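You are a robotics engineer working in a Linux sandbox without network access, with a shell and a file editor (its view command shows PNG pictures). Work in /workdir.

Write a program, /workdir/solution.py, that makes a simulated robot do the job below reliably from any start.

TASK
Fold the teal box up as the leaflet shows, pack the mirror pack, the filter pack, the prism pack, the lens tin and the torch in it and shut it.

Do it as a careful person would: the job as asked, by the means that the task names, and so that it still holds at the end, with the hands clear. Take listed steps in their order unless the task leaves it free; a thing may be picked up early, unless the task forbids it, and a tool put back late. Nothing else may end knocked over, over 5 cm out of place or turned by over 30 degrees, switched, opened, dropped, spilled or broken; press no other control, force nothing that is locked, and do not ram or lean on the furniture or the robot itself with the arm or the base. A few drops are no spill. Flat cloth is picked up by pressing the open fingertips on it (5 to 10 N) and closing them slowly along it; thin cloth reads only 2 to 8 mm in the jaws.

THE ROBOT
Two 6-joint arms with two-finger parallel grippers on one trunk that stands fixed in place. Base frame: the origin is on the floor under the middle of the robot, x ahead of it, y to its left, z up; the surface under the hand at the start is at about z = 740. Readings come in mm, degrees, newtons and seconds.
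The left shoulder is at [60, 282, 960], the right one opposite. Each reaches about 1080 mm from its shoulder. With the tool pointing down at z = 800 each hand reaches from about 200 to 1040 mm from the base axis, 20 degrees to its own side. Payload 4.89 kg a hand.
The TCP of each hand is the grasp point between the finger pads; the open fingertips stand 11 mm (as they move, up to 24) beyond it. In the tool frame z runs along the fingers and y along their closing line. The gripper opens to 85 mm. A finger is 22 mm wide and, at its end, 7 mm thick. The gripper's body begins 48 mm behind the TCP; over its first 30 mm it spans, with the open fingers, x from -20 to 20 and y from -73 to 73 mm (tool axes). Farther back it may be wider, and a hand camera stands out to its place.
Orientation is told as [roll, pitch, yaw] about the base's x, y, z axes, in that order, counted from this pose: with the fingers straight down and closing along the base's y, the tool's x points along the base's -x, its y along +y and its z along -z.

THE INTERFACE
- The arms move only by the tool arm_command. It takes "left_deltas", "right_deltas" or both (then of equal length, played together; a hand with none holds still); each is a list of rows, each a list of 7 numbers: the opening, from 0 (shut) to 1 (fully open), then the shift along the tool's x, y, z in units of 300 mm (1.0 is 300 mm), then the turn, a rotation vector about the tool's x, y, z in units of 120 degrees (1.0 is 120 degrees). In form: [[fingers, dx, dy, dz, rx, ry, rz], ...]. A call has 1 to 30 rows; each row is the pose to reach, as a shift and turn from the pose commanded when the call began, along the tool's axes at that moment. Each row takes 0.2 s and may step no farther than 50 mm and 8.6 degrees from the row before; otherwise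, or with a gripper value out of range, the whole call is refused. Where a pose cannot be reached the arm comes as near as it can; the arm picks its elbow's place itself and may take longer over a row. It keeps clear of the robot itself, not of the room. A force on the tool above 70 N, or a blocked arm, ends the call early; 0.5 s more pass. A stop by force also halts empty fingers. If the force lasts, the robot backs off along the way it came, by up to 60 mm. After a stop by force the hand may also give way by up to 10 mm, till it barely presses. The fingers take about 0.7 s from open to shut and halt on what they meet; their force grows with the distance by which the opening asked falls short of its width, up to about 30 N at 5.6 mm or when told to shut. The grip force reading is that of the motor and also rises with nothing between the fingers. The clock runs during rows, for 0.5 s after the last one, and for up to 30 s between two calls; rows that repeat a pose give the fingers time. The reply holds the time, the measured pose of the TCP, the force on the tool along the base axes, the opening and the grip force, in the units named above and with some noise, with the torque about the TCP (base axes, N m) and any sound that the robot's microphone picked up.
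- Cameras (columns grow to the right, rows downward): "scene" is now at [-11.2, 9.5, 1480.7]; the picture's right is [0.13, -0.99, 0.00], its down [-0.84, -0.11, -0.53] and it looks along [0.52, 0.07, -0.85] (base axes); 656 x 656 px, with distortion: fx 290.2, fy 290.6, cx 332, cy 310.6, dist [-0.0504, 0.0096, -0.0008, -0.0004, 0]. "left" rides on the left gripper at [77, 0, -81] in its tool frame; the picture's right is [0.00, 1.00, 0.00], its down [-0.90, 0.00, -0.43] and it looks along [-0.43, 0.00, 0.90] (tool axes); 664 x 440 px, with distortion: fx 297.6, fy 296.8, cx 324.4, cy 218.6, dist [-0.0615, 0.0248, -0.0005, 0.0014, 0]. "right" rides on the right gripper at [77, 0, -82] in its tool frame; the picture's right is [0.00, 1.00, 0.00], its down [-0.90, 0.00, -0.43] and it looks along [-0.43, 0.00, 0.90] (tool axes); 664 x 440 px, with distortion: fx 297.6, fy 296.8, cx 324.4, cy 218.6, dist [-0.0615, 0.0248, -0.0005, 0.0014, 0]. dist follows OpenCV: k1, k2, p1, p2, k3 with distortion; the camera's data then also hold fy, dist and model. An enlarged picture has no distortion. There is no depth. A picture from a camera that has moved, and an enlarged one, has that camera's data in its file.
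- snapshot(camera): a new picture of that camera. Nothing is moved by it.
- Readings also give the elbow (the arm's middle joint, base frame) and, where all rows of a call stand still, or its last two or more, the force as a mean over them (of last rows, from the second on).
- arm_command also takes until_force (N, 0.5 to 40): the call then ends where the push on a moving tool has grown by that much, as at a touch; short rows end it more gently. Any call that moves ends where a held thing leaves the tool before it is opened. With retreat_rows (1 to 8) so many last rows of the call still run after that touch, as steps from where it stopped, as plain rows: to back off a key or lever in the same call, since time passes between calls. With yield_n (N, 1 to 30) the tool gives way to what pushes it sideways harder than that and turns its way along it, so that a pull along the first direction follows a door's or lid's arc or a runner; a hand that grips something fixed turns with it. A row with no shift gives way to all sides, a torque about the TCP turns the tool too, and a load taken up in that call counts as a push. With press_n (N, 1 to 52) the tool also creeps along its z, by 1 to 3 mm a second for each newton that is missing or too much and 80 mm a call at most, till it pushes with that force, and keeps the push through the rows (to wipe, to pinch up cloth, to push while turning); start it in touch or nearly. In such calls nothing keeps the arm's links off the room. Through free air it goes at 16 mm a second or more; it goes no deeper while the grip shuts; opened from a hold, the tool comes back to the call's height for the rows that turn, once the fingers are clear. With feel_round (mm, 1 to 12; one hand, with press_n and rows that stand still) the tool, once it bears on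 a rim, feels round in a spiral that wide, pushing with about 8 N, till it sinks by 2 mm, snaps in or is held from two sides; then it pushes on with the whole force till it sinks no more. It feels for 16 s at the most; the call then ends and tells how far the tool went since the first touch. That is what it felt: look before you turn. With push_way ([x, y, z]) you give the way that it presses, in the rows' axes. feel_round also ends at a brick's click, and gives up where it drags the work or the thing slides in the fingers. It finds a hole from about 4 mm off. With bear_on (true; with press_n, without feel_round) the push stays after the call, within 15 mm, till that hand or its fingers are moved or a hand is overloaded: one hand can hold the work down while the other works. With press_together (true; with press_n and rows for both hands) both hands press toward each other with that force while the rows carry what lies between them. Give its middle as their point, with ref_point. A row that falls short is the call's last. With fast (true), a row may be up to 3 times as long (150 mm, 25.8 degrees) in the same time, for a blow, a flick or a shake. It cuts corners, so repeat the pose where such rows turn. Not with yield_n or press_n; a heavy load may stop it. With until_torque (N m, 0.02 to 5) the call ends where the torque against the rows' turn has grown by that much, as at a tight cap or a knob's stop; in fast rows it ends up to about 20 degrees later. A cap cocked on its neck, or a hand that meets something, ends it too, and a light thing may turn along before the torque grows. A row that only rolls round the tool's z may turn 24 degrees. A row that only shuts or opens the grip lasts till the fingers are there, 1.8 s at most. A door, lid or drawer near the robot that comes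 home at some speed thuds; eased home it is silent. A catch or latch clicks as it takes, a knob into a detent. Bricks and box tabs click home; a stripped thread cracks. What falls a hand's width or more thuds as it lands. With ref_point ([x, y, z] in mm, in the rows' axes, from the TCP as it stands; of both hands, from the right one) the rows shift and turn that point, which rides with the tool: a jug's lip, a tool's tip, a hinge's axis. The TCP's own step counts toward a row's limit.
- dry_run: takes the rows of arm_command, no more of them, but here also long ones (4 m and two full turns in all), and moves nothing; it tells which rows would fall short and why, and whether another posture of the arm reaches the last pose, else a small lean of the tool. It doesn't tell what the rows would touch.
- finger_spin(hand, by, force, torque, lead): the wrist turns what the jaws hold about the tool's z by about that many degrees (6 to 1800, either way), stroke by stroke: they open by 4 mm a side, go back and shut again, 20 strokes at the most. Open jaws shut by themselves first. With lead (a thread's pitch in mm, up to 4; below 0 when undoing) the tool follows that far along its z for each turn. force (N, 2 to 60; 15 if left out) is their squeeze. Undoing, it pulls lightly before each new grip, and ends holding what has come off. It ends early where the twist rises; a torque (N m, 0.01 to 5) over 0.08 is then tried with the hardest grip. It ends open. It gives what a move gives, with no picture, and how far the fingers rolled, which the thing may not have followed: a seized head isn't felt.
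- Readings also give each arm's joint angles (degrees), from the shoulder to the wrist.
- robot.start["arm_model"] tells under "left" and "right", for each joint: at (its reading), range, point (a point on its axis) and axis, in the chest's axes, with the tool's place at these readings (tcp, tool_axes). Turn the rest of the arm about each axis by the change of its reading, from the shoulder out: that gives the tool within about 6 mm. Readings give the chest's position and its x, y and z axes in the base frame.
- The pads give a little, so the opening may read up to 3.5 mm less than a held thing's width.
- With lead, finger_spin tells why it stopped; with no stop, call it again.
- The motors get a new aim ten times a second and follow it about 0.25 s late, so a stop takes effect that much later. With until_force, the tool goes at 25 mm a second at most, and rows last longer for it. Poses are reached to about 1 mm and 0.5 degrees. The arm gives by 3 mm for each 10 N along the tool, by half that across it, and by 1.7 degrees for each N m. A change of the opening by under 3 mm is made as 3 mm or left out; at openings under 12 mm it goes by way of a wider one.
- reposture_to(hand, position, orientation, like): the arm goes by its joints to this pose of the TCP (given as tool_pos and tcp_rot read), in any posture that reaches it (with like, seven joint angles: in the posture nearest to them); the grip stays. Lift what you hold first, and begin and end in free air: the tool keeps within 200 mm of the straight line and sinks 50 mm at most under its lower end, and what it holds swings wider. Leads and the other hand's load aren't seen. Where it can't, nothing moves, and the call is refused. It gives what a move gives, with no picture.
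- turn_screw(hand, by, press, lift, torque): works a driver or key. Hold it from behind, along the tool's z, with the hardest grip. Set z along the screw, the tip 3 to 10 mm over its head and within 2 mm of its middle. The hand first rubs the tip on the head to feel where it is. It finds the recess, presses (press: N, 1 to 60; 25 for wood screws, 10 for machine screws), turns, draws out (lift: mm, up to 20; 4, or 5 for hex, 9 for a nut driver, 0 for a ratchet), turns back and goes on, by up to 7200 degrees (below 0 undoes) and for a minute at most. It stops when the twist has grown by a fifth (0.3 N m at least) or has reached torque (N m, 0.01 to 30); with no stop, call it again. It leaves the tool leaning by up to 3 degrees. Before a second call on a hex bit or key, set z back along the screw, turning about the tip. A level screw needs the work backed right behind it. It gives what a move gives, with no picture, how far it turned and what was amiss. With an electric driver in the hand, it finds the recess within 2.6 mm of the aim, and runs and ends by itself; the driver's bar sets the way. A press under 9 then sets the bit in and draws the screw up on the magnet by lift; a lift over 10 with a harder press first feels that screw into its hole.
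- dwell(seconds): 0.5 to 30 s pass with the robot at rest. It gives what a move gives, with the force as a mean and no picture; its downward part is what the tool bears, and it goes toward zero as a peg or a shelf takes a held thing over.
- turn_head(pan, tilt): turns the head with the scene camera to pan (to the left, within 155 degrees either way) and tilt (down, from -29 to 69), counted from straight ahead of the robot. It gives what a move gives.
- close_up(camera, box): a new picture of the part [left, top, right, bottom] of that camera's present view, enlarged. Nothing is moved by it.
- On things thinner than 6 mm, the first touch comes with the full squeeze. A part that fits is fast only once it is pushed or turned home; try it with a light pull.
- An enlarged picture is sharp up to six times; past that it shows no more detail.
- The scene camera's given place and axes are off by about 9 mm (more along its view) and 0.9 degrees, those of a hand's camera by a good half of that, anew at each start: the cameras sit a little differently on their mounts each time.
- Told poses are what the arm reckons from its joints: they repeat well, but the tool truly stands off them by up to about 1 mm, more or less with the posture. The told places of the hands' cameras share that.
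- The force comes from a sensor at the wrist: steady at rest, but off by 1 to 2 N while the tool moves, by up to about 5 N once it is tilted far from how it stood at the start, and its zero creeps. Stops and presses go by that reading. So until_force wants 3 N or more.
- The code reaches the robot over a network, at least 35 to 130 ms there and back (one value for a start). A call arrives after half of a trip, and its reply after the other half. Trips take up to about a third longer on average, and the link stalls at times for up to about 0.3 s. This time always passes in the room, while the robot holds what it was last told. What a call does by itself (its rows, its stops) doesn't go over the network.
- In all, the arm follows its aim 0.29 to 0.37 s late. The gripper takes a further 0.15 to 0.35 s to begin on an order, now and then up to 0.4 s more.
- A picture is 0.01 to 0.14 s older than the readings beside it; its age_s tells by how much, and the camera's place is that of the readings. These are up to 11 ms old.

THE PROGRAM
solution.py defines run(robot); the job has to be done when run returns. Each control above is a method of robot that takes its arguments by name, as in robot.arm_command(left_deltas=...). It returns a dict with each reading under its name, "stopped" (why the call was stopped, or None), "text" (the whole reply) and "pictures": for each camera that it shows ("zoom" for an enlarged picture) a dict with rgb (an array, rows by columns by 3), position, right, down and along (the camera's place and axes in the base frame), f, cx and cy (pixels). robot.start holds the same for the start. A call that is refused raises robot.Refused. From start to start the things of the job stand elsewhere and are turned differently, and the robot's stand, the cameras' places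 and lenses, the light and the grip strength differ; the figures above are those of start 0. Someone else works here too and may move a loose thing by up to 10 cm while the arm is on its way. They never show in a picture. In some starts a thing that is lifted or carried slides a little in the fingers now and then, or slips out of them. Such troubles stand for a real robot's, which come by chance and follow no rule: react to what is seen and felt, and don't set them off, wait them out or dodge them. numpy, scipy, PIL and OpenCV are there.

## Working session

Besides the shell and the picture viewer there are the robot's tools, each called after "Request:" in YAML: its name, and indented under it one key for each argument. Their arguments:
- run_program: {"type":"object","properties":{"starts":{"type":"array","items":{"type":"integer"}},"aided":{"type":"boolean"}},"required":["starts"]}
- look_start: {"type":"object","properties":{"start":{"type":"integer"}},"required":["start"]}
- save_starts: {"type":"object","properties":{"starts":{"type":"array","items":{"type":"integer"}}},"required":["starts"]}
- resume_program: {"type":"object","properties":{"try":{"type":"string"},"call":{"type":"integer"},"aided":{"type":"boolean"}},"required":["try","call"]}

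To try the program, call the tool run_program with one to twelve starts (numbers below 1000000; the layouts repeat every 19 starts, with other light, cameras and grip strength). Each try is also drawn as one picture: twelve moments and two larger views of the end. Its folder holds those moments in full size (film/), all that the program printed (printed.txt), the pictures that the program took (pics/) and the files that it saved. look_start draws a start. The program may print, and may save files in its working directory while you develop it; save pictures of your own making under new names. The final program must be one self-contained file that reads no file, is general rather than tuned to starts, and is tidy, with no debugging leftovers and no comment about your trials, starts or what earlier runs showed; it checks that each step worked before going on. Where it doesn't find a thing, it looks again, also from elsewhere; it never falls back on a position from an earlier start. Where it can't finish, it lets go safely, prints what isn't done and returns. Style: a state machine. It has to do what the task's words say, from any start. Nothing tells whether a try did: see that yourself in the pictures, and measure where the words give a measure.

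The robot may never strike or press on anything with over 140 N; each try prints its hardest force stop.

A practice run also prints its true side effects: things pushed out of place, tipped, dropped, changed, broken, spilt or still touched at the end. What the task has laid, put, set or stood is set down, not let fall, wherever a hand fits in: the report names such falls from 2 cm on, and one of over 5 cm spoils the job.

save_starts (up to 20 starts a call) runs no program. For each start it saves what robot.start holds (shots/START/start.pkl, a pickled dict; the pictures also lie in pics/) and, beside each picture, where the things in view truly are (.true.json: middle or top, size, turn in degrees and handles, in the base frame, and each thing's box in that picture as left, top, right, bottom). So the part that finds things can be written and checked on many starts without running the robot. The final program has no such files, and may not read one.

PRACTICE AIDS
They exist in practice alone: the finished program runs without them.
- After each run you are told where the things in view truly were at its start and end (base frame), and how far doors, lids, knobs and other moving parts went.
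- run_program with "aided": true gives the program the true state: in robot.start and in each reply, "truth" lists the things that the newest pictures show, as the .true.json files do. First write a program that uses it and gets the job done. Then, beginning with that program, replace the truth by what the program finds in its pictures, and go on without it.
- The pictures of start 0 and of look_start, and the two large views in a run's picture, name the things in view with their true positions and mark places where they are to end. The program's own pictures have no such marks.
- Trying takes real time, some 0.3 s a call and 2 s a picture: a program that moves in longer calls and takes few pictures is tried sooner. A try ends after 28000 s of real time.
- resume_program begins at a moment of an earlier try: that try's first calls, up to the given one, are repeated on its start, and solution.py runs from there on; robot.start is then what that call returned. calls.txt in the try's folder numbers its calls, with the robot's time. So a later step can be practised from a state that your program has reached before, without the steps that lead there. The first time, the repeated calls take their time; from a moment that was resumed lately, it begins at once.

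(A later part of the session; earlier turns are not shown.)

```bash
cd /workdir && sed -n 520,1020p solution.py
```

```text
    return 57 * (0.995 - np.sqrt(1 - (opening / 114 - 0.101) ** 2))


def fingers_at(point, axes, opening):
    """The pose whose opened fingertips lie to both sides of a point."""
    return Pose(point + axes[:, 2] * setback(opening), axes, opening)


def upright(yaw, lean=0.0, toward=0.0):
    """Tool axes with the fingers down and the hand leaning toward a heading."""
    return turn(turn(Z, toward) @ Y, lean) @ turn(Z, yaw) @ DOWN


def shifted(pose, shift):
    return pose._replace(tip=pose.tip + shift)


def backed(pose, distance):
    return shifted(pose, -distance * pose.axes[:, 2])


def at_height(pose, z):
    return pose._replace(tip=vec(pose.tip[0], pose.tip[1], z))


def between(a, b, part):
    return Pose(a.tip + part * (b.tip - a.tip), a.axes @ rotation(part * rotation_vector(a.axes.T @ b.axes)), b.opening)


def from_shoulder(hand, point):
    return point[:2] - (60.0, 420.0 * SIGN[hand])


def bearing(hand, point):
    """The tool's yaw over a point when the wrist is in the middle of its range."""
    x, y = from_shoulder(hand, point)
    return np.degrees(np.arctan2(y, x) + SIGN[hand] * np.arcsin(min(1, 133 / np.hypot(x, y))))


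def wrist_yaw(hand, pose):
    """The tool's yaw, counted on from the middle of the wrist's range."""
    q = pose.axes @ DOWN
    middle = bearing(hand, pose.tip)
    return middle + wrap(np.degrees(np.arctan2(q[1, 0] - q[0, 1], q[0, 0] + q[1, 1])) - middle)


def route(hand, start, goal, height):
    """The way to a pose at a height, with the wrist turning inside its range."""
    ends = [at_height(pose, max(height, pose.tip[2])) for pose in (start, goal)]
    yaws = [wrist_yaw(hand, pose) for pose in ends]
    middle = between(*(pose._replace(axes=turn(Z, -yaw) @ pose.axes) for pose, yaw in zip(ends, yaws)), 0.5)
    return [ends[0], middle._replace(axes=turn(Z, np.mean(yaws)) @ middle.axes), ends[1], goal]


class Arms:
    """Moves the hands through poses of the base frame and keeps what is commanded and what was read."""

    def __init__(self, robot):
        self.robot, self.reading = robot, robot.start
        self.pose = {hand: self.measured(hand) for hand in HANDS}
        self.clicks = 0

    def measured(self, hand):
        axes = Rotation.from_euler("xyz", self.reading[f"{hand}_tcp_rot"], degrees=True).as_matrix() @ DOWN
        return Pose(self.reading[f"{hand}_tool_pos"] + TIP * axes[:, 2], axes, min(OPEN, self.opening(hand)))

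    def opening(self, hand):
        return self.reading[f"{hand}_opening"]

    def force(self, hand):
        return vec(*self.reading[f"{hand}_wrist_force"])

    def note(self, reply):
        self.reading = reply
        self.clicks += sum(line.count("click") for line in reply["text"].splitlines() if "heard" in line)
        return reply

    def resync(self, hand):
        self.pose[hand] = self.measured(hand)._replace(opening=self.pose[hand].opening)

    def deltas(self, rows):
        def row(start, pose):
            shift = start.axes.T @ (backed(pose, TIP).tip - backed(start, TIP).tip) / 300
            return [float(n) for n in (pose.opening / OPEN, *shift, *rotation_vector(start.axes.T @ pose.axes) / 120)]

        return {f"{hand}_deltas": [row(self.pose[hand], pose) for pose in poses] for hand, poses in rows.items()}

    def rows(self, ways, step, swing):
        """The ways, cut into rows of at most a step and a swing, the hands in time with each other."""
        rows = {hand: [self.pose[hand]] for hand in ways}
        for goals in zip(*ways.values()):
            legs = [(poses[-1], goal) for poses, goal in zip(rows.values(), goals)]
            size = max(max(np.linalg.norm(b.tip - a.tip) / step,
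                           np.linalg.norm(rotation_vector(a.axes.T @ b.axes)) / swing) for a, b in legs)
            count = max(1, int(np.ceil(size - 0.01)))
            for poses, (a, b) in zip(rows.values(), legs):
                poses += [between(a, b, (k + 1) / count) for k in range(count)]
        return {hand: poses[1:] for hand, poses in rows.items()}

    def move(self, ways, step=40.0, swing=8.0, rest=0):
        """Take each hand along its way; a stop because the fingers lost touch with something is passed over."""
        rows = self.rows({hand: way + way[-1:] * rest for hand, way in ways.items()}, step, swing)
        stops = 0
        while any(rows.values()):
            part = {hand: poses[:20] for hand, poses in rows.items()}
            reply = self.note(self.robot.arm_command(**self.deltas(part)))
            stop = reply["stopped"]
            if not stop and "out of reach" not in reply["text"]:
                self.pose.update({hand: poses[-1] for hand, poses in part.items()})
                rows = {hand: poses[20:] for hand, poses in rows.items()}
                continue
            for hand in HANDS if stop else ways:
                self.resync(hand)
            stops += 1
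            if "left the tool" not in (stop or "") or stops > 5:
                raise Trouble(stop or "a pose is out of reach")
            done = int(re.search(r"row (\d+)|$", stop).group(1) or 0)
            rows = self.rows({hand: poses[done:] or poses[-1:] for hand, poses in rows.items()}, step, swing)

    def touch(self, hand, goal, force=3.0):
        """Go straight toward a pose till something is felt; tells whether it was."""
        start = self.pose[hand]
        rows = self.rows({hand: [goal]}, max(4.0, np.linalg.norm(goal.tip - start.tip) / 29), 8.0)
        stop = self.note(self.robot.arm_command(**self.deltas(rows), until_force=force))["stopped"]
        way = goal.tip - start.tip
        self.pose[hand] = between(start, goal, (self.measured(hand).tip - start.tip) @ way / (way @ way) if stop else 1)
        if stop and "as was asked" not in stop:
            self.resync(hand)
            raise Trouble(stop)
        return bool(stop)

    def bear_down(self, hand, force):
        """Press straight down with a force, and keep pressing till the hand is moved."""
        down = [float(n) for n in -self.pose[hand].axes[2]]
        rows = self.deltas({hand: [self.pose[hand]] * 3})
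        self.note(self.robot.arm_command(**rows, press_n=force, bear_on=True, push_way=down))

    def grip(self, hand, opening):
        self.move({hand: [self.pose[hand]._replace(opening=opening)]}, rest=1)
        return self.opening(hand)

    def rise(self, hand, height):
        """Lift a hand straight up out of touch, and take up its pose afresh if it has strayed from the commanded."""
        if self.pose[hand].tip[2] < height - 1:
            clear = at_height(self.pose[hand], min(height, self.pose[hand].tip[2] + 25))
            self.move({hand: [between(self.pose[hand], clear, 0.5), clear, at_height(clear, height)]}, rest=1)
        if np.linalg.norm(self.measured(hand).tip - self.pose[hand].tip) > 2.5:
            self.resync(hand)

    def travel(self, hand, goal, height):
        self.rise(hand, height)
        self.move({hand: route(hand, self.pose[hand], goal, height)[1:]}, step=45, rest=1)

    def can_reach(self, ways):
        return "short" not in self.robot.dry_run(**self.deltas(ways))["text"]

    def wait(self, seconds):
        self.note(self.robot.dwell(seconds=seconds))


# ---------------------------------------------------------------------------- poses in the box frame

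def placed(box, pose):
    """A pose of the box frame in the base frame."""
    return Pose(box.to_base(pose.tip), box.axes @ pose.axes, pose.opening)


def holding_pose(u, v, toward, lean):
    """The shut fingertips on the box's floor, the hand leaning out of the other's way."""
    return Pose(vec(u, v, CARD + HALF_FINGER * cos_sin(lean)[1]), upright(toward + 180, lean, toward), 0.0)


class Crease(namedtuple("Crease", "point out length camera_side")):
    """A crease of the flat blank, on whose panel the open hand works with the narrow faces of both fingers."""

    def pose(self, first, second=None):
        """The fingertips at these (distance, height) from the crease."""
        first, second = (self.out * distance + Z * height for distance, height in (first, second or first))
        y = -self.camera_side * unit(FINGER_SPAN * np.cross(Z, self.out) + first - second)
        x = unit(np.cross(Z, y))
        middle = self.point + (first + second) / 2 + self.out * HALF_FINGER
        return fingers_at(middle, np.column_stack([x, y, np.cross(x, y)]), OPEN)

    def under(self, angle, radius, drop):
        """The fingertips under the panel's edge as it swings up."""
        c, s = cos_sin(angle)
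        return self.pose((radius * c + s * CARD / 2, radius * s - drop))

    def over(self, angle, radius, height=0.0):
        """The fingertips on the outside of a panel that is bent past the upright about a crease at a height."""
        c, s = cos_sin(angle)
        return self.pose((radius * c + s * CARD / 2, height + radius * s + (1 - c) * CARD / 2))


def side_crease(side, u=0.0):
    return Crease(vec(u, SIGN[side] * HALF_WIDTH, 0), SIGN[side] * Y, 48.3, 1)


FRONT_CREASE = Crease(-HALF_LENGTH * X, -X, FRONT_EDGE - HALF_LENGTH, 1)
LID_CREASE = Crease(LID_HINGE * X, X, FLAP_EDGE - LID_HINGE, -1)


def ear_pose(side, end, angle, last):
    """The shut fingers behind an ear of a raised side, turned as they are to be at the last angle."""
    def way(angle):
        c, s = cos_sin(angle)
        return vec(end * c, -SIGN[side] * s, 0)

    push, normal = way(last + 90), way(angle + 90)
    axes = axes_from(-push, 0.09 * push - Z)
    thickness = HALF_FINGER * abs(axes[:, 0] @ normal) + 13 * abs(axes[:, 1] @ normal) + CARD / 2
    return Pose(vec(end * EAR_HINGE, SIGN[side] * 87.5, 15) + 42 * way(angle) - thickness * normal, axes, 0.0)


# The inner pad's u, the fingertips' w and the opening that roll the inner wall down.
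ROLL = [(-100, 82, 60), (-63, 71, 55), (-55, 55, 55), (-54.5, 42.4, 55), (-55.5, 40, 44), (-59.6, 32.5, 35),
        (-61, 20, 32), (-65, 13, 28), (-70, 10, 23), (-75, 10, 18), (-80, 10, 13)]


def astride_pose(u, w, opening):
    """The fingers astride the front wall, the inner one's pad at u."""
    return fingers_at(vec(u - opening / 2, -10, w), upright(90), opening)


def lid_frame(wall, lid):
    """The middle of the lid's crease, the way along the lid and the way off its inner face."""
    c, s = cos_sin(wall)
    crease = vec(HALF_LENGTH + WALL * c, 0, CARD / 2 + WALL * s)
    c, s = cos_sin(wall + lid)
    return crease, vec(c, 0, s), vec(-s, 0, c)


def wing_pinch(side, wall, lid, angle, opening, slant):
    """A wing at an angle between the pads, the hand slanting toward the lid's free end."""
    crease, along, inward = lid_frame(wall, lid)
    out = vec(*cos_sin(angle)) @ (SIGN[side] * Y, inward)
    c, s = cos_sin(slant)
    tip = crease + 120 * along + SIGN[side] * WING_HINGE * Y + (14 + HALF_FINGER * s) * out
    return Pose(tip, axes_from(out, -c * out - s * along), opening)


def flap_pinch(wall, lid, angle, opening):
    """The flap at an angle between the pads, the hand slanting to the left."""
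    crease, along, inward = lid_frame(wall, lid)
    out = vec(*cos_sin(angle)) @ (along, inward)
    c, s = cos_sin(35)
    return Pose(crease + LID_LENGTH * along + 20 * Y + (14 + HALF_FINGER * s) * out,
                axes_from(Y, -c * out - s * Y), opening)


def corner_pose(crease, out, inward, up, angle, depth, slant):
    """One fingertip on the lid's outside and one on that of a tab, which hangs on a crease at an angle."""
    c, s = cos_sin(angle)
    reach = depth * c + s * CARD / 2
    c, s = cos_sin(35)
    opening = (depth + CARD / 2) / s
    across, down = out * c + inward * s, inward * c - out * s
    middle = crease + out * (reach - opening * c) - inward * CARD / 2 + across * opening / 2
    c, s = cos_sin(slant)
    return fingers_at(middle - 9 * abs(s) * down, axes_from(up * c + down * s, down * c - up * s), opening)


def wing_corner(side, wall, lid, angle, slant=0.0, place=120.0):
    crease, along, inward = lid_frame(wall, lid)
    out = SIGN[side] * Y
    return corner_pose(crease + place * along + WING_HINGE * out, out, inward, along, angle, 25, slant)


def flap_corner(wall, lid, angle):
    crease, along, inward = lid_frame(wall, lid)
    return corner_pose(crease + LID_LENGTH * along - 30 * Y, along, inward, -Y, angle, 26, 35)


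def back_stop_pose(u, w):
    """The open fingers behind the back wall."""
    return fingers_at(vec(u + 10, -10, w), upright(0, 25, 0), OPEN)


# ---------------------------------------------------------------------------- the job

EARS = [(side, end) for side in ("right", "left") for end in ("front", "back")]
FOLDING_PLACE = (515.0, 288.0)
PACKING_PLACE = (440.0, 290.0)
LOOKOUTS = [(400, -110), (530, -110), (400, 100), (300, -60), (430, -300), (400, 290), (300, 150)]
SPRUNG_OPEN = {"back wall": 43, "lid": 33, "left wing": 72, "right wing": 72, "flap": 72}
SETTING_TIME = 10
LEAST_WIDTH = 10
CROSSING, BESIDE_BOX = -10.0, -150.0


class Job:
    """The robot's skills with the box, and what is known of the box and the goods."""

    def __init__(self, robot):
        self.robot, self.arms = robot, Arms(robot)
        self.mounts = {hand: np.zeros(6) for hand in HANDS}
        self.box, self.expected, self.table_views = None, {}, []
        self.packed, self.unsettled, self.astray = set(), set(), {}
        self.efforts, self.misses, self.wrong_sightings = Counter(), Counter(), Counter()
        self.tab_presses, self.flap_went_down = 0, False

    # ------------------------------------------------------------------------ moving about the box

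    def placed(self, pose):
        return placed(self.box, pose)

    def go(self, hand, *poses, **how):
        self.arms.move({hand: [self.placed(pose) for pose in poses]}, **how)

    def go_both(self, *pairs, **how):
        self.arms.move({hand: [self.placed(pose) for pose in way] for hand, way in zip(HANDS, zip(*pairs))}, **how)

    def headroom(self):
        return max(self.box.outline_points()[:, 2].max() + 50, TABLE + 110)

    def travel(self, hand, pose, height=None):
        self.arms.travel(hand, self.placed(pose), self.headroom() if height is None else TABLE + height)

    def park(self, hand):
        x, y = (450, 570) if hand == "left" else (440, min(self.box["y"], 290) - 350)
        pose = Pose(vec(x, y, TABLE + 190), upright(bearing(hand, self.box.origin)), OPEN)
        self.arms.travel(hand, pose, self.headroom() if hand == "left" else TABLE + 130)

    def clear_hands(self):
        """Park the right hand; the left one goes first where it is over it."""
        if self.arms.pose["right"].tip[2] < min(TABLE + 100, self.arms.pose["left"].tip[2]):
            self.park("left")
        self.park("right")

    def let_go(self):
        """Free both hands of whatever they pinch or press; a good is set down first."""
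        for hand in HANDS:
            pose, width = self.arms.pose[hand], self.arms.opening(hand)
            if pose.opening == 0 and width > LEAST_WIDTH:
                self.arms.touch(hand, at_height(pose, TABLE))
            if pose.opening == 0 and width > 1.5:
                self.arms.grip(hand, max(30.0, width + 8))
            self.arms.move({hand: [backed(self.arms.pose[hand], 45)]}, step=15, rest=1)
            self.arms.resync(hand)

    # ------------------------------------------------------------------------ looking

    def view(self, camera):
        picture = self.robot.snapshot(camera=camera)["pictures"][camera]
        return View(camera, picture, self.mounts.get(camera, np.zeros(6)))

    def view_from(self, hand, tip, yaw, height=None):
        middle = bearing(hand, tip)
        pose = Pose(tip, upright(middle + np.clip(wrap(yaw - middle), -155, 155)), OPEN)
        self.arms.travel(hand, pose, height or tip[2])
        return self.view(hand)

    def search_table(self, box):
        """Roughly where the box is, by the head's camera; the head turns where it doesn't see it."""
        for pan in (None, 15, 40, -10):
            if pan is not None:
                self.arms.note(self.robot.turn_head(pan=pan, tilt=58))
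            found, score = search_place(self.view("scene"), box.changed({"x": 520, "y": 200}), 400, 180)
            if score > 0.55:
                return found
        raise Trouble("the box is not in sight")

    def find_blank(self):
        """Find the flat blank, and from views of it how the cameras sit on the hands."""
        box = self.box = self.search_table(Box(dict.fromkeys(PLACE + HINGES, 0.0)))
        self.park("right")
        views = [self.view_from("left", box.to_base((75, 0, 290)), box["heading"] - 90)]
        x, y, _ = box.to_base((FLAP_EDGE - FRONT_EDGE) * X)
        guesses = box, box.changed({"x": x, "y": y, "heading": wrap(box["heading"] + 180)})
        box = best_match(views, [fit(views, search_place(views[0], guess, 120, 18)[0]) for guess in guesses], reach=4.0)
        views += [self.view_from("left", box.to_base((150, 0, 200)), box["heading"]),
                  self.view_from("left", box.to_base((0, 0, 220)), box["heading"] + 90)]
        self.park("left")
        middle = box.to_base(50 * X)
        views += [self.view_from("right", middle + (-20, -140, 250), 90),
                  self.view_from("right", middle + (-60, -60, 190), 0),
                  self.view_from("right", box.to_base((-60, -80, 100)), 20)]
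        box = fit(views, box, mounts=self.mounts, reaches=(16, 16, 12, 12))
        if min(agreement([view], box, reach=4.0).mean() for view in views) < 0.7:
            raise Trouble("the views of the blank don't agree")
        self.box, self.table_views = box, views

    def inspect(self):
        """Clear the hands and measure the box: its place, the creases just worked on and what is in it."""
        self.clear_hands()
        for _ in range(3):
            shape = self.box.to_box(self.box.changed(self.expected).outline_points())
            (front, _, _), (back, _, top) = shape.min(0), shape.max(0)
            height = max(240, top + 60, self.headroom() - TABLE)
            views = [self.view_from("left", self.box.to_base((u, v, height)), self.box["heading"] + yaw)
                     for u, v, yaw in (((front + back) / 2, 25, -90), (front + 115, 0, 0))]
            box = measure(views, self.box, self.expected)
            if agreement(views, box).mean() < 0.6:
                box = self.measure_afresh(views)
            if agreement(views, box).mean() >= 0.6:
                self.box, self.expected = box, {}
                self.check_goods(views)
                return
            self.park("left")
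            self.box = self.search_table(self.box)
        raise Trouble("the box doesn't look as it should")

    def measure_afresh(self, views):
        """Measure a box that is not as expected: it may have been moved, or its lid may have sprung open."""
        boxes = []
        for expected in [self.expected] + [SPRUNG_OPEN] * bool(self.box["flap"] > 45):
            places = [search_place(views[0], box, 130, 42)[0] for box in (self.box, self.box.changed(expected))]
            boxes += [measure(views, box, expected) for box in (self.box, *places)]
        return best_match(views, boxes)

    def confirm(self, hand):
        """Check, from where a hand is about to work, that the box has not been moved."""
        views = [self.view(hand)]
        guesses = self.box, search_place(views[0], self.box, 100, 12)[0]
        box = best_match(views, [fit(views, guess, self.expected, reaches=(8, 5, 3)) for guess in guesses], reach=3.0)
        if agreement(views, box, reach=3.0).mean() < 0.25 or np.linalg.norm(box.origin - self.box.origin) > 10:
            raise Trouble("the box is not where it was")

    def check_goods(self, views):
        """Note which of the goods handled so far lie on their spots in the open box, and which lie astray in it.

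        One that has long resisted being put on its spot is left where it lies in the box.
        """
        self.astray = {}
        if self.box["flap"] < 50 or self.box["back wall"] > 65:
            return
        for name, efforts in self.efforts.items():
            sightings = filter(None, (find_good(view, GOODS[name], self.box.to_base(CARD * Z), 75) for view in views))
            inside = [sighting for sighting in sightings if np.abs(self.box.to_box(sighting.middle)[:2]).max() < 80]
            agreed = len(inside) > 1 and np.linalg.norm(inside[0].middle - inside[1].middle) < 10
            if any(self.is_stowed(name, sighting) for sighting in inside) or agreed and efforts > 6:
                self.packed.add(name)
            elif agreed:
                self.packed.discard(name)
                self.astray[name] = inside[1]

    def is_stowed(self, name, sighting):
        """Whether a good lies on its spot, and was set down there rather than lost from the fingers."""
        askew = 0 if sighting.heading is None else wrap(sighting.heading - self.box["heading"], 180)
        off = np.linalg.norm(self.box.to_box(sighting.middle)[:2] - sighting.good.spot)
        return off < 9 and abs(askew) < 20 and name not in self.unsettled

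    # ------------------------------------------------------------------------ moving the box

    def is_at(self, place):
        return np.linalg.norm(self.box.origin[:2] - place) < 10 and abs(self.box["heading"]) < 4

    def finger_room(self, box, crease):
        """How much of the table, where the fingers come down beside a flat panel, is taken."""
        spots = [crease.point + crease.out * (crease.length + d) + np.cross(Z, crease.out) * t
                 for d in range(8, 42, 6) for t in range(-60, 61, 10)]
        return obstructed(self.table_views, box.to_base(spots)).mean()

    def second_side_place(self):
        """The folding place, or one farther left where the right hand would have no room there."""
        def crowding(place):
            return round(self.finger_room(self.box.changed(dict(zip(PLACE, (*place, 0)))), side_crease("right")), 2)

        places = [vec(*FOLDING_PLACE) + vec(-4, 16) * k for k in range(4)]
        return min(places, key=crowding) if "right" in self.flat_sides() else places[0]

    def sliding_way(self, place, pinch):
        """The box's places on a way to a place that sweeps over least of what else is on the table."""
        start, goal = vec(*(self.box[key] for key in PLACE)), vec(*place, 0)
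        shape = self.box.to_box(self.box.outline_points()) * (1.04, 1.08, 0)

        def way(x, y, turned):
            via = vec(*(start + goal)[:2] / 2 + (x, y), start[2] * (1 - turned))
            stations = np.vstack([np.linspace(start, via, 6)[1:], np.linspace(via, goal, 6)[1:]])
            return [self.box.changed(dict(zip(PLACE, station))) for station in stations]

        def cost(via):
            boxes = way(*via)
            nearest = min(np.linalg.norm(from_shoulder("left", box.to_base(pinch.tip))) for box in boxes)
            swept = obstructed(self.table_views, np.array([box.to_base(shape) for box in boxes])).sum()
            return swept + max(0, 320 - nearest) * 10 + np.hypot(*via[:2]) / 20 + 6 * abs(via[2] - 0.5)

        return way(*min(itertools.product((-50, 0, 50), (0, 40, 80), (0.1, 0.5, 0.9)), key=cost))

    def slide_box(self, place):
        """Take the box by a raised side and slide it to a place."""
        side = "left" if self.box["left side"] > 70 else "right"
        lean = 30 * cos_sin(self.box[f"{side} side"])[0]
        pinch = Pose(vec(40, SIGN[side] * (HALF_WIDTH + 0.5), 18), upright(0), 0.0)
        beside = shifted(pinch, SIGN[side] * lean * Y)._replace(opening=32.0)
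        self.travel("left", shifted(beside, 60 * Z))
        self.confirm("left")
        self.go("left", shifted(beside, 40 * Z))
        if self.arms.touch("left", self.placed(beside), 4.0):
            raise Trouble("the fingers don't get astride the side")
        self.go("left", pinch, rest=1)
        if not 1.5 < self.arms.opening("left") < 6:
            raise Trouble("the side is not in the fingers")
        boxes = self.sliding_way(place, pinch)
        self.box = boxes[-1]
        way = [placed(box, shifted(pinch, 2 * Z)) for box in boxes] + [self.placed(pinch)]
        self.arms.move({"left": way}, step=20, swing=5)
        self.arms.grip("left", 32.0)

    # ------------------------------------------------------------------------ folding
```

```bash
cd /workdir && sed -n 1020,1554p solution.py
```

```text
    def hold_down(self, holder, hold, force, hover):
        """Pin the floor with one hand and bring the other to hover over its work."""
        worker = OTHER[holder]
        goals = {holder: shifted(hold, 60 * Z), worker: hover}
        for hand in HANDS:
            self.travel(hand, goals[hand], None if hand == "left" else 130)
        if not self.arms.touch(holder, self.placed(shifted(hold, -6 * Z)), 4.0):
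            raise Trouble("the floor of the box is not felt")
        if abs(self.arms.pose[holder].tip[2] - TABLE - hold.tip[2]) > 4:
            raise Trouble("the finger has met something else than the floor")
        self.arms.bear_down(holder, force)
        self.confirm(worker)

    def pry_up(self, hand, crease, angle, push):
        """Get both fingertips under a panel's edge; returns the crease as felt and how far in they are.

        One finger lifts the edge by friction while the other waits on the table, then they change over.
        """
        edge = crease.length
        self.go(hand, crease.pose((edge + 7, 12)))
        if not self.arms.touch(hand, self.placed(crease.pose((edge + 7, -5)))):
            raise Trouble("the table is not felt")
        level = self.arms.pose[hand].tip[2] - self.placed(crease.pose((edge + 7, 0))).tip[2]
        if level > 2.2:
            raise Trouble("the fingers have come down on something")
        crease = crease._replace(point=crease.point + level * Z)
        near, far = edge - push * GIVE, edge + 4
        if edge * cos_sin(angle)[1] > 5:
            self.go(hand, crease.pose((near, 0.5)), step=3)
            return crease, near
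        self.go(hand, crease.pose((edge + 5, -0.4), (edge + 12, 0.8)), step=4, rest=1)
        unloaded = self.arms.force(hand)
        self.go(hand, crease.pose((near, -0.4), (far, 0.8)), step=2, rest=1)
        for _ in range(2):
            missing = push - (self.arms.force(hand) - unloaded) @ self.box.axes @ crease.out
            slack = np.clip(missing * GIVE, -1.5, 2.5)
            near, far = near - slack, far - slack
            self.go(hand, crease.pose((near, -0.4), (far, 0.8)), step=1, rest=1)
            if abs(missing) < 5:
                break
        self.go(hand, crease.pose((near, 6), (far, 0.5)), step=1, rest=1)
        for places in (((near, 6), (far, 6)), ((far, 0.5), (near, 0.5))):
            self.go(hand, *(crease.pose(place, (near, 0.5)) for place in places), step=1, swing=1.5, rest=1)
        return crease, near

    def flat_sides(self):
        return [side for side in HANDS if self.box[f"{side} side"] < 72]

    def side_plan(self, lifter, side, u):
        crease = side_crease(side, u)
        return lifter, side, crease, holding_pose(u / 2, -30 * SIGN[side], -90 * SIGN[side], 20)

    def raise_first_side(self):
        """Raise the side that has room beside it and that the arms reach where the blank lies."""
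        plans = [self.side_plan("left" if (self.box.axes @ Y)[1] * SIGN[side] > 0 else "right", side, u)
                 for side in HANDS for u in (0, 28, -28)]

        def cost(plan):
            lifter, _, crease, _ = plan
            reach = np.linalg.norm(from_shoulder(lifter, self.box.to_base(crease.pose((55, 0)).tip)))
            return 20 * self.finger_room(self.box, crease) + abs(crease.point[0]) / 200 + abs(reach - 560) / 1000

        for hand in HANDS:
            self.park(hand)
        for lifter, side, crease, hold in sorted(plans, key=cost):
            poses = {lifter: [crease.pose((55, 130)), crease.pose((62, -5)), crease.over(152, 40)],
                     OTHER[lifter]: [shifted(hold, 60 * Z), hold, hold]}
            ways = {hand: route(hand, self.arms.pose[hand], self.placed(way[0]), TABLE + 130)[1:]
                    + [self.placed(pose) for pose in way[1:]] for hand, way in poses.items()}
            if self.arms.can_reach(ways):
                return self.raise_side(lifter, side, crease, hold)
        raise Trouble("no side of the blank is in reach")

    def raise_second_side(self):
        side = min(self.flat_sides(), key=lambda side: self.box[f"{side} side"])
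        self.raise_side(*self.side_plan(side, side, 0))

    def raise_side(self, hand, side, crease, hold):
        """Lift a side and bend it far past the upright, so that it springs back to stand."""
        self.expected = {f"{side} side": 86, f"{side} front ear": -12, f"{side} back ear": -12}
        self.hold_down(OTHER[hand], hold, 30, crease.pose((55, 130)))
        crease, radius = self.pry_up(hand, crease, self.box[f"{side} side"], 11)
        self.go(hand, *(crease.under(angle, radius, 5.5) for angle in range(10, 51, 5)), crease.pose((12, 30)), step=4)
        self.go(hand, *(crease.over(angle, 40.3) for angle in (*range(90, 147, 8), 152)), step=6, rest=1)
        self.arms.wait(SETTING_TIME)
        self.go(hand, *(crease.over(angle, 40.3) for angle in range(152, 89, -10)),
                crease.pose((15, 38)), crease.pose((30, 42)), crease.pose((30, 90)), step=12)

    def open_ears(self):
        return [(side, end) for side, end in EARS if self.box[f"{side} {end} ear"] < 68]

    def fold_ears(self):
        """Sweep the open ears of one side inward, which pushes the side out; then set it upright again."""
        hand = self.open_ears()[0][0]
        ends = [end for side, end in self.open_ears() if side == hand]
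        self.expected = {f"{hand} side": 87, **{f"{hand} {end} ear": 83 for end in ends}}
        hover = Pose(vec(0, SIGN[hand] * 130, 170), upright(-90 * SIGN[hand]), OPEN)
        self.hold_down(OTHER[hand], holding_pose(0, -30 * SIGN[hand], -90 * SIGN[hand], 20), 25, hover)
        for end in ends:
            way, last = (-1, 137) if end == "front" else (1, 145)
            self.travel(hand, ear_pose(hand, way, -40, last), 75)
            self.go(hand, *(ear_pose(hand, way, a, last) for a in (*range(-24, last, 12), last)), step=10, rest=1)
            self.arms.wait(SETTING_TIME)
            self.go(hand, *(ear_pose(hand, way, a, last) for a in (*range(last, 62, -15), 62)), step=15)
        beside = side_crease(hand).pose((16, 38))
        self.travel(hand, beside, 90)
        self.arms.touch(hand, self.placed(side_crease(hand).over(100, 40)), 5.0)
        self.arms.wait(3)
        self.go(hand, beside, shifted(beside, 70 * Z), step=15)

    def raise_front_wall(self):
        """Lift the front wall and bend its top over the ears."""
        self.expected = {"front wall": 52, "wall top": 31, "inner wall": 16}
        self.hold_down("left", holding_pose(35, 30, 70, 25), 30, FRONT_CREASE.pose((110, 130)))
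        crease, radius = self.pry_up("right", FRONT_CREASE, self.box["front wall"], 8)
        angles = (6, 10, 14, 18, 22, 28, 34, 40, 50, 60, 70, 80, 90)
        radii = np.interp(angles, (6, 22), (radius, crease.length - 2))
        self.go("right", *(crease.under(a, radius, 6 + a / 12) for a, radius in zip(angles, radii)), step=6)
        self.go("right", *(crease.over(angle, 44, 47.8) for angle in (110, 135, 160, 180)), step=6, rest=1)
        self.arms.wait(SETTING_TIME)
        self.go("right", *(crease.over(angle, 44, 47.8) for angle in (160, 135, 110)),
                crease.pose((10, 90)), crease.pose((55, 85)), crease.pose((65, 120)), step=12)

    def front_stands(self):
        return self.box["front wall"] > 80 and self.box["wall top"] + self.box["inner wall"] > 160

    def front_is_locked(self):
        """The wall stays up, and both tabs were heard to click home or have been pressed three times."""
        if self.arms.clicks >= 2:
            return self.box["front wall"] > 80
        return self.front_stands() and self.tab_presses >= 3

    def roll_front_wall(self):
        """Roll the inner wall down between the fingers, then press its tabs into their slots."""
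        self.expected = {"front wall": 89, "wall top": 89, "inner wall": 90}
        self.hold_down("left", holding_pose(35, 30, 70, 25), 35, Pose(vec(-130, -30, 170), upright(90), OPEN))
        if not self.front_stands():
            self.arms.clicks = self.tab_presses = 0
            edge = self.box.to_box(self.box.outline_points()[EDGE_PANEL == list(PANELS).index("inner wall")])
            u, _, w = edge[edge[:, 2].argmax()]
            self.go("right", astride_pose(u - 25, 130, 60), astride_pose(u - 25, min(w - 14, 80), 60))
            self.go("right", astride_pose(*ROLL[0]), step=12)
        self.go("right", astride_pose(*ROLL[1]), step=12, rest=1)
        for stage in ROLL[2:]:
            self.go("right", astride_pose(*stage), step=4, rest=1)
            if self.arms.force("right")[2] > 32:
                raise Trouble("a finger has landed on the front wall")
        self.squeeze_front_wall()
        self.press_tabs()

    def squeeze_front_wall(self):
        """The tabs drag on the floor at the end, so the hand helps the fingers by pulling till the wall is shut."""
        before = OPEN
        for pull in (0, 2, 4, 6, 8, 10):
            self.go("right", astride_pose(-85.5 - pull, 9, 5), step=2, rest=4)
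            if self.arms.opening("right") < 9.7 or before < 11:
                break
            before = self.arms.opening("right")
        shut = self.arms.opening("right") < 12.5
        self.go("right", astride_pose(-85.5, 9, 5), step=2)
        self.arms.grip("right", 34.0)
        self.arms.rise("right", TABLE + 85)
        if not shut:
            raise Trouble("the inner wall doesn't go home")
        self.box = self.box.changed({f"{side} {part}": 89 for side in HANDS for part in ("side", "front ear")})

    def press_tabs(self):
        for u, v in ((-87, -10), (-85.5, -48), (-84, -10)):
            top = Pose(vec(u, v, 62), upright(90), 0.0)
            self.go("right", shifted(top, 18 * Z), rest=2)
            self.go("right", top)
            self.go("right", shifted(top, -24 * Z), step=2, rest=3)
            self.arms.rise("right", TABLE + 80)
        self.tab_presses += 1

    def hold_for_lid(self, hover):
        self.hold_down("right", holding_pose(-28, -30, -105, 25), 35, hover)

    def hold_under_lid(self):
        height = self.headroom() - TABLE + 10
        self.hold_for_lid(Pose(vec(140, 60, max(height, 200)), upright(-90), OPEN))

    def lift_lid(self):
        """Bend the lid up off the table, so that its wings can be pinched."""
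        self.expected = {"back wall": 0, "lid": 23, "flap": 1}
        self.hold_for_lid(LID_CREASE.pose((LID_CREASE.length - 30, 170)))
        crease, radius = self.pry_up("left", LID_CREASE, self.box["lid"], 7)
        angles = (3, 6, 9, 12, 16, 20, 25, 30, 35, 40, 46, 52, 58, 62)
        self.go("left", *(crease.under(a, radius, 6 + max(0, a - 25) / 2) for a in angles), step=15, rest=1)
        self.arms.wait(SETTING_TIME)
        self.go("left", *(crease.under(angle, crease.length, 22) for angle in (55, 45, 35, 25)),
                crease.pose((crease.length + 12, 75)), crease.pose((crease.length + 12, 150)), step=25)

    def pinch(self, pose):
        """Close the left hand on a panel of the lid."""
        self.travel("left", backed(pose, 55))
        self.go("left", backed(pose, 35))
        if self.arms.touch("left", self.placed(pose), 6.0):
            raise Trouble("a finger has met the panel's edge")
        if not 1.5 < self.arms.grip("left", 0.0) < 6:
            raise Trouble("the panel is not in the fingers")

    def unpinch(self):
        self.arms.grip("left", 30.0)
        self.arms.move({"left": [backed(self.arms.pose["left"], 75)]})

    def raise_back_wall(self):
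        """Swing the back wall upright by the lid's left wing."""
        wall, lid = self.box["back wall"], self.box["lid"]
        self.expected = {"back wall": 41, "lid": lid + 3, "left wing": 14}
        self.hold_under_lid()
        self.pinch(wing_pinch("left", wall, lid, 15, 44.0, 45))
        self.go("left", *(wing_pinch("left", angle, lid, 15, 0.0, 45) for angle in np.linspace(wall, 90, 14)), rest=1)
        self.arms.wait(SETTING_TIME)
        self.go("left", *(wing_pinch("left", angle, lid + 4, 15, 0.0, 45) for angle in range(80, 39, -10)))
        self.unpinch()

    def flat_wings(self):
        return [side for side in HANDS if self.box[f"{side} wing"] < 58]

    def fold_wing(self):
        side = self.flat_wings()[0]
        wall, lid, start = self.box["back wall"], self.box["lid"], self.box[f"{side} wing"]
        slant = 45 if side == "left" else 50
        self.expected = {"back wall": wall, "lid": lid, f"{side} wing": 70}
        self.hold_under_lid()
        self.pinch(wing_pinch(side, wall, lid, start, 50.0, slant))
        self.go("left", *(wing_pinch(side, wall, lid, a, 0.0, slant) for a in np.linspace(start, 128, 9)), rest=1)
        self.arms.wait(3)
        self.go("left", *(wing_pinch(side, wall, lid, a, 0.0, slant) for a in (110, 90, 70)))
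        self.unpinch()

    def fold_flap(self):
        """Roll the flap inward; the lid is let down meanwhile, to keep the wrist in its range, and is kept taut."""
        wall, lid, start = self.box["back wall"], self.box["lid"], self.box["flap"]
        self.expected = {"back wall": 34, "lid": 24, "flap": 73}

        def rolled(angle, lowered):
            pose = flap_pinch(wall + (25 - wall) * lowered, lid + (12.5 - lid) * lowered, angle, 0.0)
            return shifted(pose, lowered * vec(1.4, 0, 1))

        self.hold_under_lid()
        self.pinch(flap_pinch(wall, lid, start, 50.0))
        self.go("left", *(rolled(start + (125 - start) * part, part) for part in np.linspace(0, 1, 8)), rest=1)
        self.arms.wait(SETTING_TIME)
        self.go("left", rolled(110, 0.88), rolled(90, 0.7), rolled(74, 0.3))
        self.unpinch()

    # ------------------------------------------------------------------------ packing

    def unpacked(self):
        return [name for name in GOODS if name not in self.packed]

    def search_good(self, name):
        """Look for a good from one lookout after another; a sighting that proved wrong shifts their order."""
        for x, y in np.roll(LOOKOUTS, -self.wrong_sightings[name], 0):
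            view = self.view_from("right", vec(x, y, TABLE + 280), 0)
            sighting = find_good(view, GOODS[name], vec(x + 20, y, TRAY), 280)
            if sighting:
                return sighting._replace(middle=resting_point(view, sighting))
        raise Trouble(f"the {name} is not in sight")

    def look_closely(self, name, near, hover):
        """Find a good under a hovering pose; where glare hides it, look from beside that pose and come back."""
        for shift in ((0, 0, 0), (0, -70, 30), (-45, 55, 30), (-70, -10, 30)):
            self.arms.travel("right", shifted(hover, shift), hover.tip[2] + shift[2])
            sighting = find_good(self.view("right"), GOODS[name], near, 25)
            if sighting:
                if any(shift):
                    self.arms.travel("right", hover, hover.tip[2])
                return sighting
        self.wrong_sightings[name] += 1
        raise Trouble(f"the {name} is not where it was")

    def grasp(self, sighting, by_its_ends):
        good = sighting.good
        heading = self.box["heading"] if sighting.heading is None else sighting.heading
        span = good.length if by_its_ends else good.width
        axes = upright(10 + wrap(heading + 90 * by_its_ends - 10, 180))
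        return fingers_at(sighting.middle + (good.height - 12) * Z, axes, span)._replace(opening=span + 16)

    def room(self, grasp):
        """How far the open fingers, which widen upward, stay clear of the box's walls."""
        corners = np.array([(x * HALF_FINGER, y * (grasp.opening / 2 + 14), 0) for x in (-1, 0, 1) for y in (-1, 0, 1)])
        beyond = np.abs(self.box.to_box(grasp.tip + corners @ grasp.axes.T)[:, :2]).max(1) - HALF_WIDTH
        return (beyond * np.sign(beyond[4])).min() - CARD / 2

    def needs_ends(self, name, sighting):
        """Whether to take a good by its ends: where a wall is in the way of its sides, or they were just missed."""
        sides, ends = (self.room(self.grasp(sighting, by_its_ends)) for by_its_ends in (False, True))
        return ends > sides if min(sides, ends) < 0 else self.misses[name] % 2 == 1

    def take(self, name, sighting):
        """Pick a good up after a last look from right over it; returns how it lay and if it is held by its ends."""
        for _ in range(4):
            aimed, by_its_ends = sighting, self.needs_ends(name, sighting)
            grasp = self.grasp(aimed, by_its_ends)
            sighting = self.look_closely(name, aimed.middle, shifted(grasp, 55 * Z))
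            turned = 0 if aimed.heading is None else wrap(sighting.heading - aimed.heading, 180)
            if np.linalg.norm(sighting.middle - aimed.middle) < 2.5 and abs(turned) < 3 and sighting.good == aimed.good:
                break
        grasp = shifted(grasp, sighting.middle - aimed.middle)
        self.efforts[name] += 1
        if self.room(grasp) < -12:
            raise Trouble(f"the walls leave no room to take the {name}")
        self.misses[name] += 1
        self.arms.touch("right", grasp)
        if self.arms.pose["right"].tip[2] > grasp.tip[2] + 4:
            raise Trouble(f"the fingers don't get round the {name}")
        if self.arms.grip("right", 0.0) < LEAST_WIDTH:
            raise Trouble(f"the {name} is not in the fingers")
        self.misses[name] = 0
        self.unsettled.add(name)
        return sighting, by_its_ends

    def check_hold(self):
        if self.arms.opening("right") < LEAST_WIDTH:
            raise Trouble("a good has slipped out of the fingers")

    def carry(self, *poses):
        self.arms.move({"right": list(poses)}, step=25, swing=6, rest=1)
        self.check_hold()

    def set_down(self, name, pose):
        """Lower a good till it stands, and open the fingers."""
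        self.arms.touch("right", shifted(pose, -7 * Z))
        self.check_hold()
        self.arms.grip("right", self.arms.opening("right") + 7)
        self.unsettled.discard(name)

    def pack_good(self):
        """Carry the next good low over the table, lift it over the middle of the wall and set it down on its spot.

        One that has to be taken by its ends is first laid on the free table.
        """
        name = self.unpacked()[0]
        self.park("left")
        sighting = self.astray.get(name) or self.search_good(name)
        if self.is_stowed(name, sighting):
            self.packed.add(name)
            return
        (foot, _, good), by_its_ends = self.take(name, sighting)
        grasp = self.arms.pose["right"]
        hold = grasp.tip[2] - foot[2]
        low, high = hold + 35, hold + 60
        from_outside = self.box.to_box(foot)[1] < -HALF_WIDTH

        def over(v, height):
            return self.placed(Pose(vec(CROSSING, v, height), upright(90 * by_its_ends), 0.0))

        self.carry(at_height(grasp, TABLE + (low if from_outside else high)))
        if by_its_ends:
            self.carry(over(BESIDE_BOX, low if from_outside else high))
            self.set_down(name, over(BESIDE_BOX, hold))
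            return
        if from_outside:
            self.carry(over(BESIDE_BOX, low))
        spot = self.aim_at_spot(good, hold)
        self.carry(*([over(BESIDE_BOX, high), over(-45, high)] if from_outside else []), at_height(spot, TABLE + high))
        self.set_down(name, spot)

    def aim_at_spot(self, good, hold):
        """The pose that puts a good on its spot, by how the box stands and how the good sits in the fingers."""
        self.confirm("right")
        pose = self.arms.pose["right"]
        foot = pose.tip - hold * Z
        held = find_good(self.view("right"), good, foot, 15) or Sighting(foot, None, good)
        askew = 0 if held.heading is None else np.clip(wrap(held.heading - wrist_yaw("right", pose), 180), -12, 12)
        slid = np.clip((held.middle - foot) @ pose.axes[:, 0], -12, 12)
        spot = self.placed(Pose(vec(*good.spot, CARD + hold), upright(-askew), 0.0))
        return shifted(spot, -slid * spot.axes[:, 0])

    # ------------------------------------------------------------------------ shutting

    def lid_angle(self):
        return self.box["back wall"] + self.box["lid"]

    def flap_is_in(self):
        return self.lid_angle() > (165 if self.flap_went_down else 169)

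    def is_shut(self):
        return self.lid_angle() > 175 and self.box["flap"] > 45

    def guide_wings_in(self):
        """Bring the lid over with a hand on each corner, pressing the wings in so that they enter the box."""
        def corner(side, wall, lid, wing):
            slant = np.interp(wall + lid, (48, 66, 86, 104, 118, 128, 136), (68, 60, 45, 30, 15, 5, 0))
            return wing_corner(side, wall, lid, wing, slant, np.interp(wall + lid, (48, 104), (100, 120)))

        wall, lid = min(self.box["back wall"] - 2, 60), min(self.box["lid"] - 8, 44)
        self.expected = {"back wall": 89, "lid": 70, "left wing": 88, "right wing": 88}
        beside = shifted(corner("left", wall, lid, 40), 65 * Y)
        self.travel("left", shifted(beside, vec(-25, 10, 40)))
        self.go("left", beside, corner("left", wall, lid, 58), step=20)
        stages = [stage for stage in ((40, 26), (50, 36), (60, 44)) if sum(stage) >= wall + lid]
        self.go("left", *(corner("left", *stage, 58) for stage in stages), step=15, rest=1)
        self.travel("right", shifted(corner("right", 58, 42, 40), -45 * Y), 200)
        self.go("right", corner("right", 60, 44, 58), step=20, rest=1)
        try:
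            for stage in ((62, 45), (70, 48), (76, 52), (80, 56), (83, 60), (85, 65), (86, 70)):
                self.go_both([corner(side, *stage, 94) for side in HANDS], step=7, rest=1)
                if max(np.linalg.norm(self.arms.force(hand)) for hand in HANDS) > 20:
                    raise Trouble("a wing has caught on a side")
            for stage in ((86, 73, 70), (86, 78, 60)):
                self.go_both([corner(side, *stage) for side in HANDS], step=6, rest=1)
        finally:
            self.arms.move({hand: [backed(self.arms.pose[hand], 50)] for hand in HANDS}, step=20)

    def tuck_flap(self):
        """Hold the lid down, set the left hand behind the box, bend the flap in and lower it behind the front wall."""
        lid = self.lid_angle() - 90
        level = np.clip(lid - 3, 68, 75)
        self.expected = {"back wall": 89, "lid": 81, "flap": 94}
        self.flap_went_down = False
        self.travel("left", back_stop_pose(120, 110))
        self.go("left", back_stop_pose(115, 36))
        way = [flap_corner(89, lid - 4, 55), flap_corner(90, level, 60)]
        self.travel("right", backed(way[0], 45), 180)
        self.go("right", *way, step=10, rest=1)
        self.go("left", back_stop_pose(HALF_LENGTH + 0.4, 36), step=5, rest=1)
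        unloaded = self.arms.force("right")
        for stage in ((level, 80), (level, 95), (level, 108), (level / 2 + 39, 106), (78, 106), (80.5, 106)):
            way.append(flap_corner(90, *stage))
            self.go("right", way[-1], step=6, rest=1)
            if np.linalg.norm(self.arms.force("right") - unloaded) > 11:
                self.go("right", *reversed(way), step=6)
                raise Trouble("the flap has caught on the front wall")
        self.flap_went_down = True
        self.go("right", flap_corner(90, 80.5, 88), step=6, rest=1)
        self.arms.move({"right": [backed(self.arms.pose["right"], 45)]}, step=20)
        self.go("left", back_stop_pose(112, 40), step=5)

    def press_lid(self):
        self.expected = {"back wall": 88, "lid": 92, "flap": 88}
        press = Pose(vec(-65, 0, 54), upright(90, 20, -100), 0.0)
        self.park("left")
        self.travel("right", shifted(press, 45 * Z), 110)
        self.arms.touch("right", self.placed(press), 14.0)
        self.arms.wait(2)
        self.arms.rise("right", TABLE + 110)


# ---------------------------------------------------------------------------- the state machine

class State(Enum):
    FIND_BLANK = "finding the blank"
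    FIRST_SIDE = "raising the first side"
    SECOND_SIDE = "raising the second side"
    EARS = "folding the ears in"
    FRONT_WALL = "raising the front wall"
    ROLL = "rolling the front wall in and locking its tabs"
    LID = "lifting the lid"
    BACK_WALL = "raising the back wall"
    WINGS = "folding the wings"
    FLAP = "folding the flap"
    PACK = "packing the goods"
    WINGS_IN = "guiding the wings into the box"
    FLAP_IN = "tucking the flap in"
    SHUT = "pressing the lid shut"


ORDER = list(State)


def folding_place(job):
    return FOLDING_PLACE


def packing_place(job):
    return PACKING_PLACE


# What a state does, how often it may do so, where the box has to stand for it and how to tell that it is done.
Rule = namedtuple("Rule", "action attempts place is_done")
RULES = {
    State.FIND_BLANK: Rule(Job.find_blank, 4, None, lambda job: bool(job.table_views)),
    State.FIRST_SIDE: Rule(Job.raise_first_side, 6, None, lambda job: len(job.flat_sides()) < 2),
    State.SECOND_SIDE: Rule(Job.raise_second_side, 8, Job.second_side_place, lambda job: not job.flat_sides()),
    State.EARS: Rule(Job.fold_ears, 8, folding_place, lambda job: not job.open_ears()),
    State.FRONT_WALL: Rule(Job.raise_front_wall, 8, folding_place, lambda job: job.box["front wall"] > 30),
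    State.ROLL: Rule(Job.roll_front_wall, 5, folding_place, Job.front_is_locked),
    State.LID: Rule(Job.lift_lid, 8, packing_place, lambda job: job.lid_angle() > 14),
    State.BACK_WALL: Rule(Job.raise_back_wall, 5, packing_place, lambda job: job.box["back wall"] > 26),
    State.WINGS: Rule(Job.fold_wing, 7, packing_place, lambda job: not job.flat_wings()),
    State.FLAP: Rule(Job.fold_flap, 5, packing_place, lambda job: job.box["flap"] > 58),
    State.PACK: Rule(Job.pack_good, 30, packing_place, lambda job: not job.unpacked()),
    State.WINGS_IN: Rule(Job.guide_wings_in, 4, packing_place, lambda job: job.lid_angle() > 138),
    State.FLAP_IN: Rule(Job.tuck_flap, 5, None, Job.flap_is_in),
    State.SHUT: Rule(Job.press_lid, 4, None, Job.is_shut),
}


def attempt(job, action, *arguments):
    """Run an action; where it goes wrong, say why and free the hands."""
    try:
        action(job, *arguments)
        return True
    except (Trouble, job.robot.Refused) as trouble:
        print(f"{action.__name__}: {trouble}")
    try:
        job.let_go()
    except (Trouble, job.robot.Refused) as trouble:
        print(f"let_go: {trouble}")
    return False


def step(job, state):
    """Do a state's action once, or first bring the box to its place; then look at what came of it."""
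    rule = RULES[state]
    if rule.place and not job.is_at(rule.place(job)):
        attempt(job, Job.slide_box, rule.place(job))
    else:
        attempt(job, rule.action)
    return state is State.FIND_BLANK or any(attempt(job, Job.inspect) for _ in range(2))


def next_state(job, state):
    """The first state from this one on that is not done; a lid that has come open again leads back."""
    first = min(ORDER.index(state), ORDER.index(State.WINGS_IN))
    return next((state for state in ORDER[first:] if not RULES[state].is_done(job)), None)


def run(robot):
    job, attempts = Job(robot), Counter()
    state = next_state(job, ORDER[0])
    while state and attempts[state] < RULES[state].attempts and step(job, state):
        attempts[state] += 1
        state = next_state(job, state)
    for hand in HANDS if job.box else ():
        attempt(job, Job.park, hand)
    if state:
        print("Not done: " + "; ".join(left.value for left in ORDER[ORDER.index(state):]) + ".")
    else:
        print("The box is packed and shut.")
```

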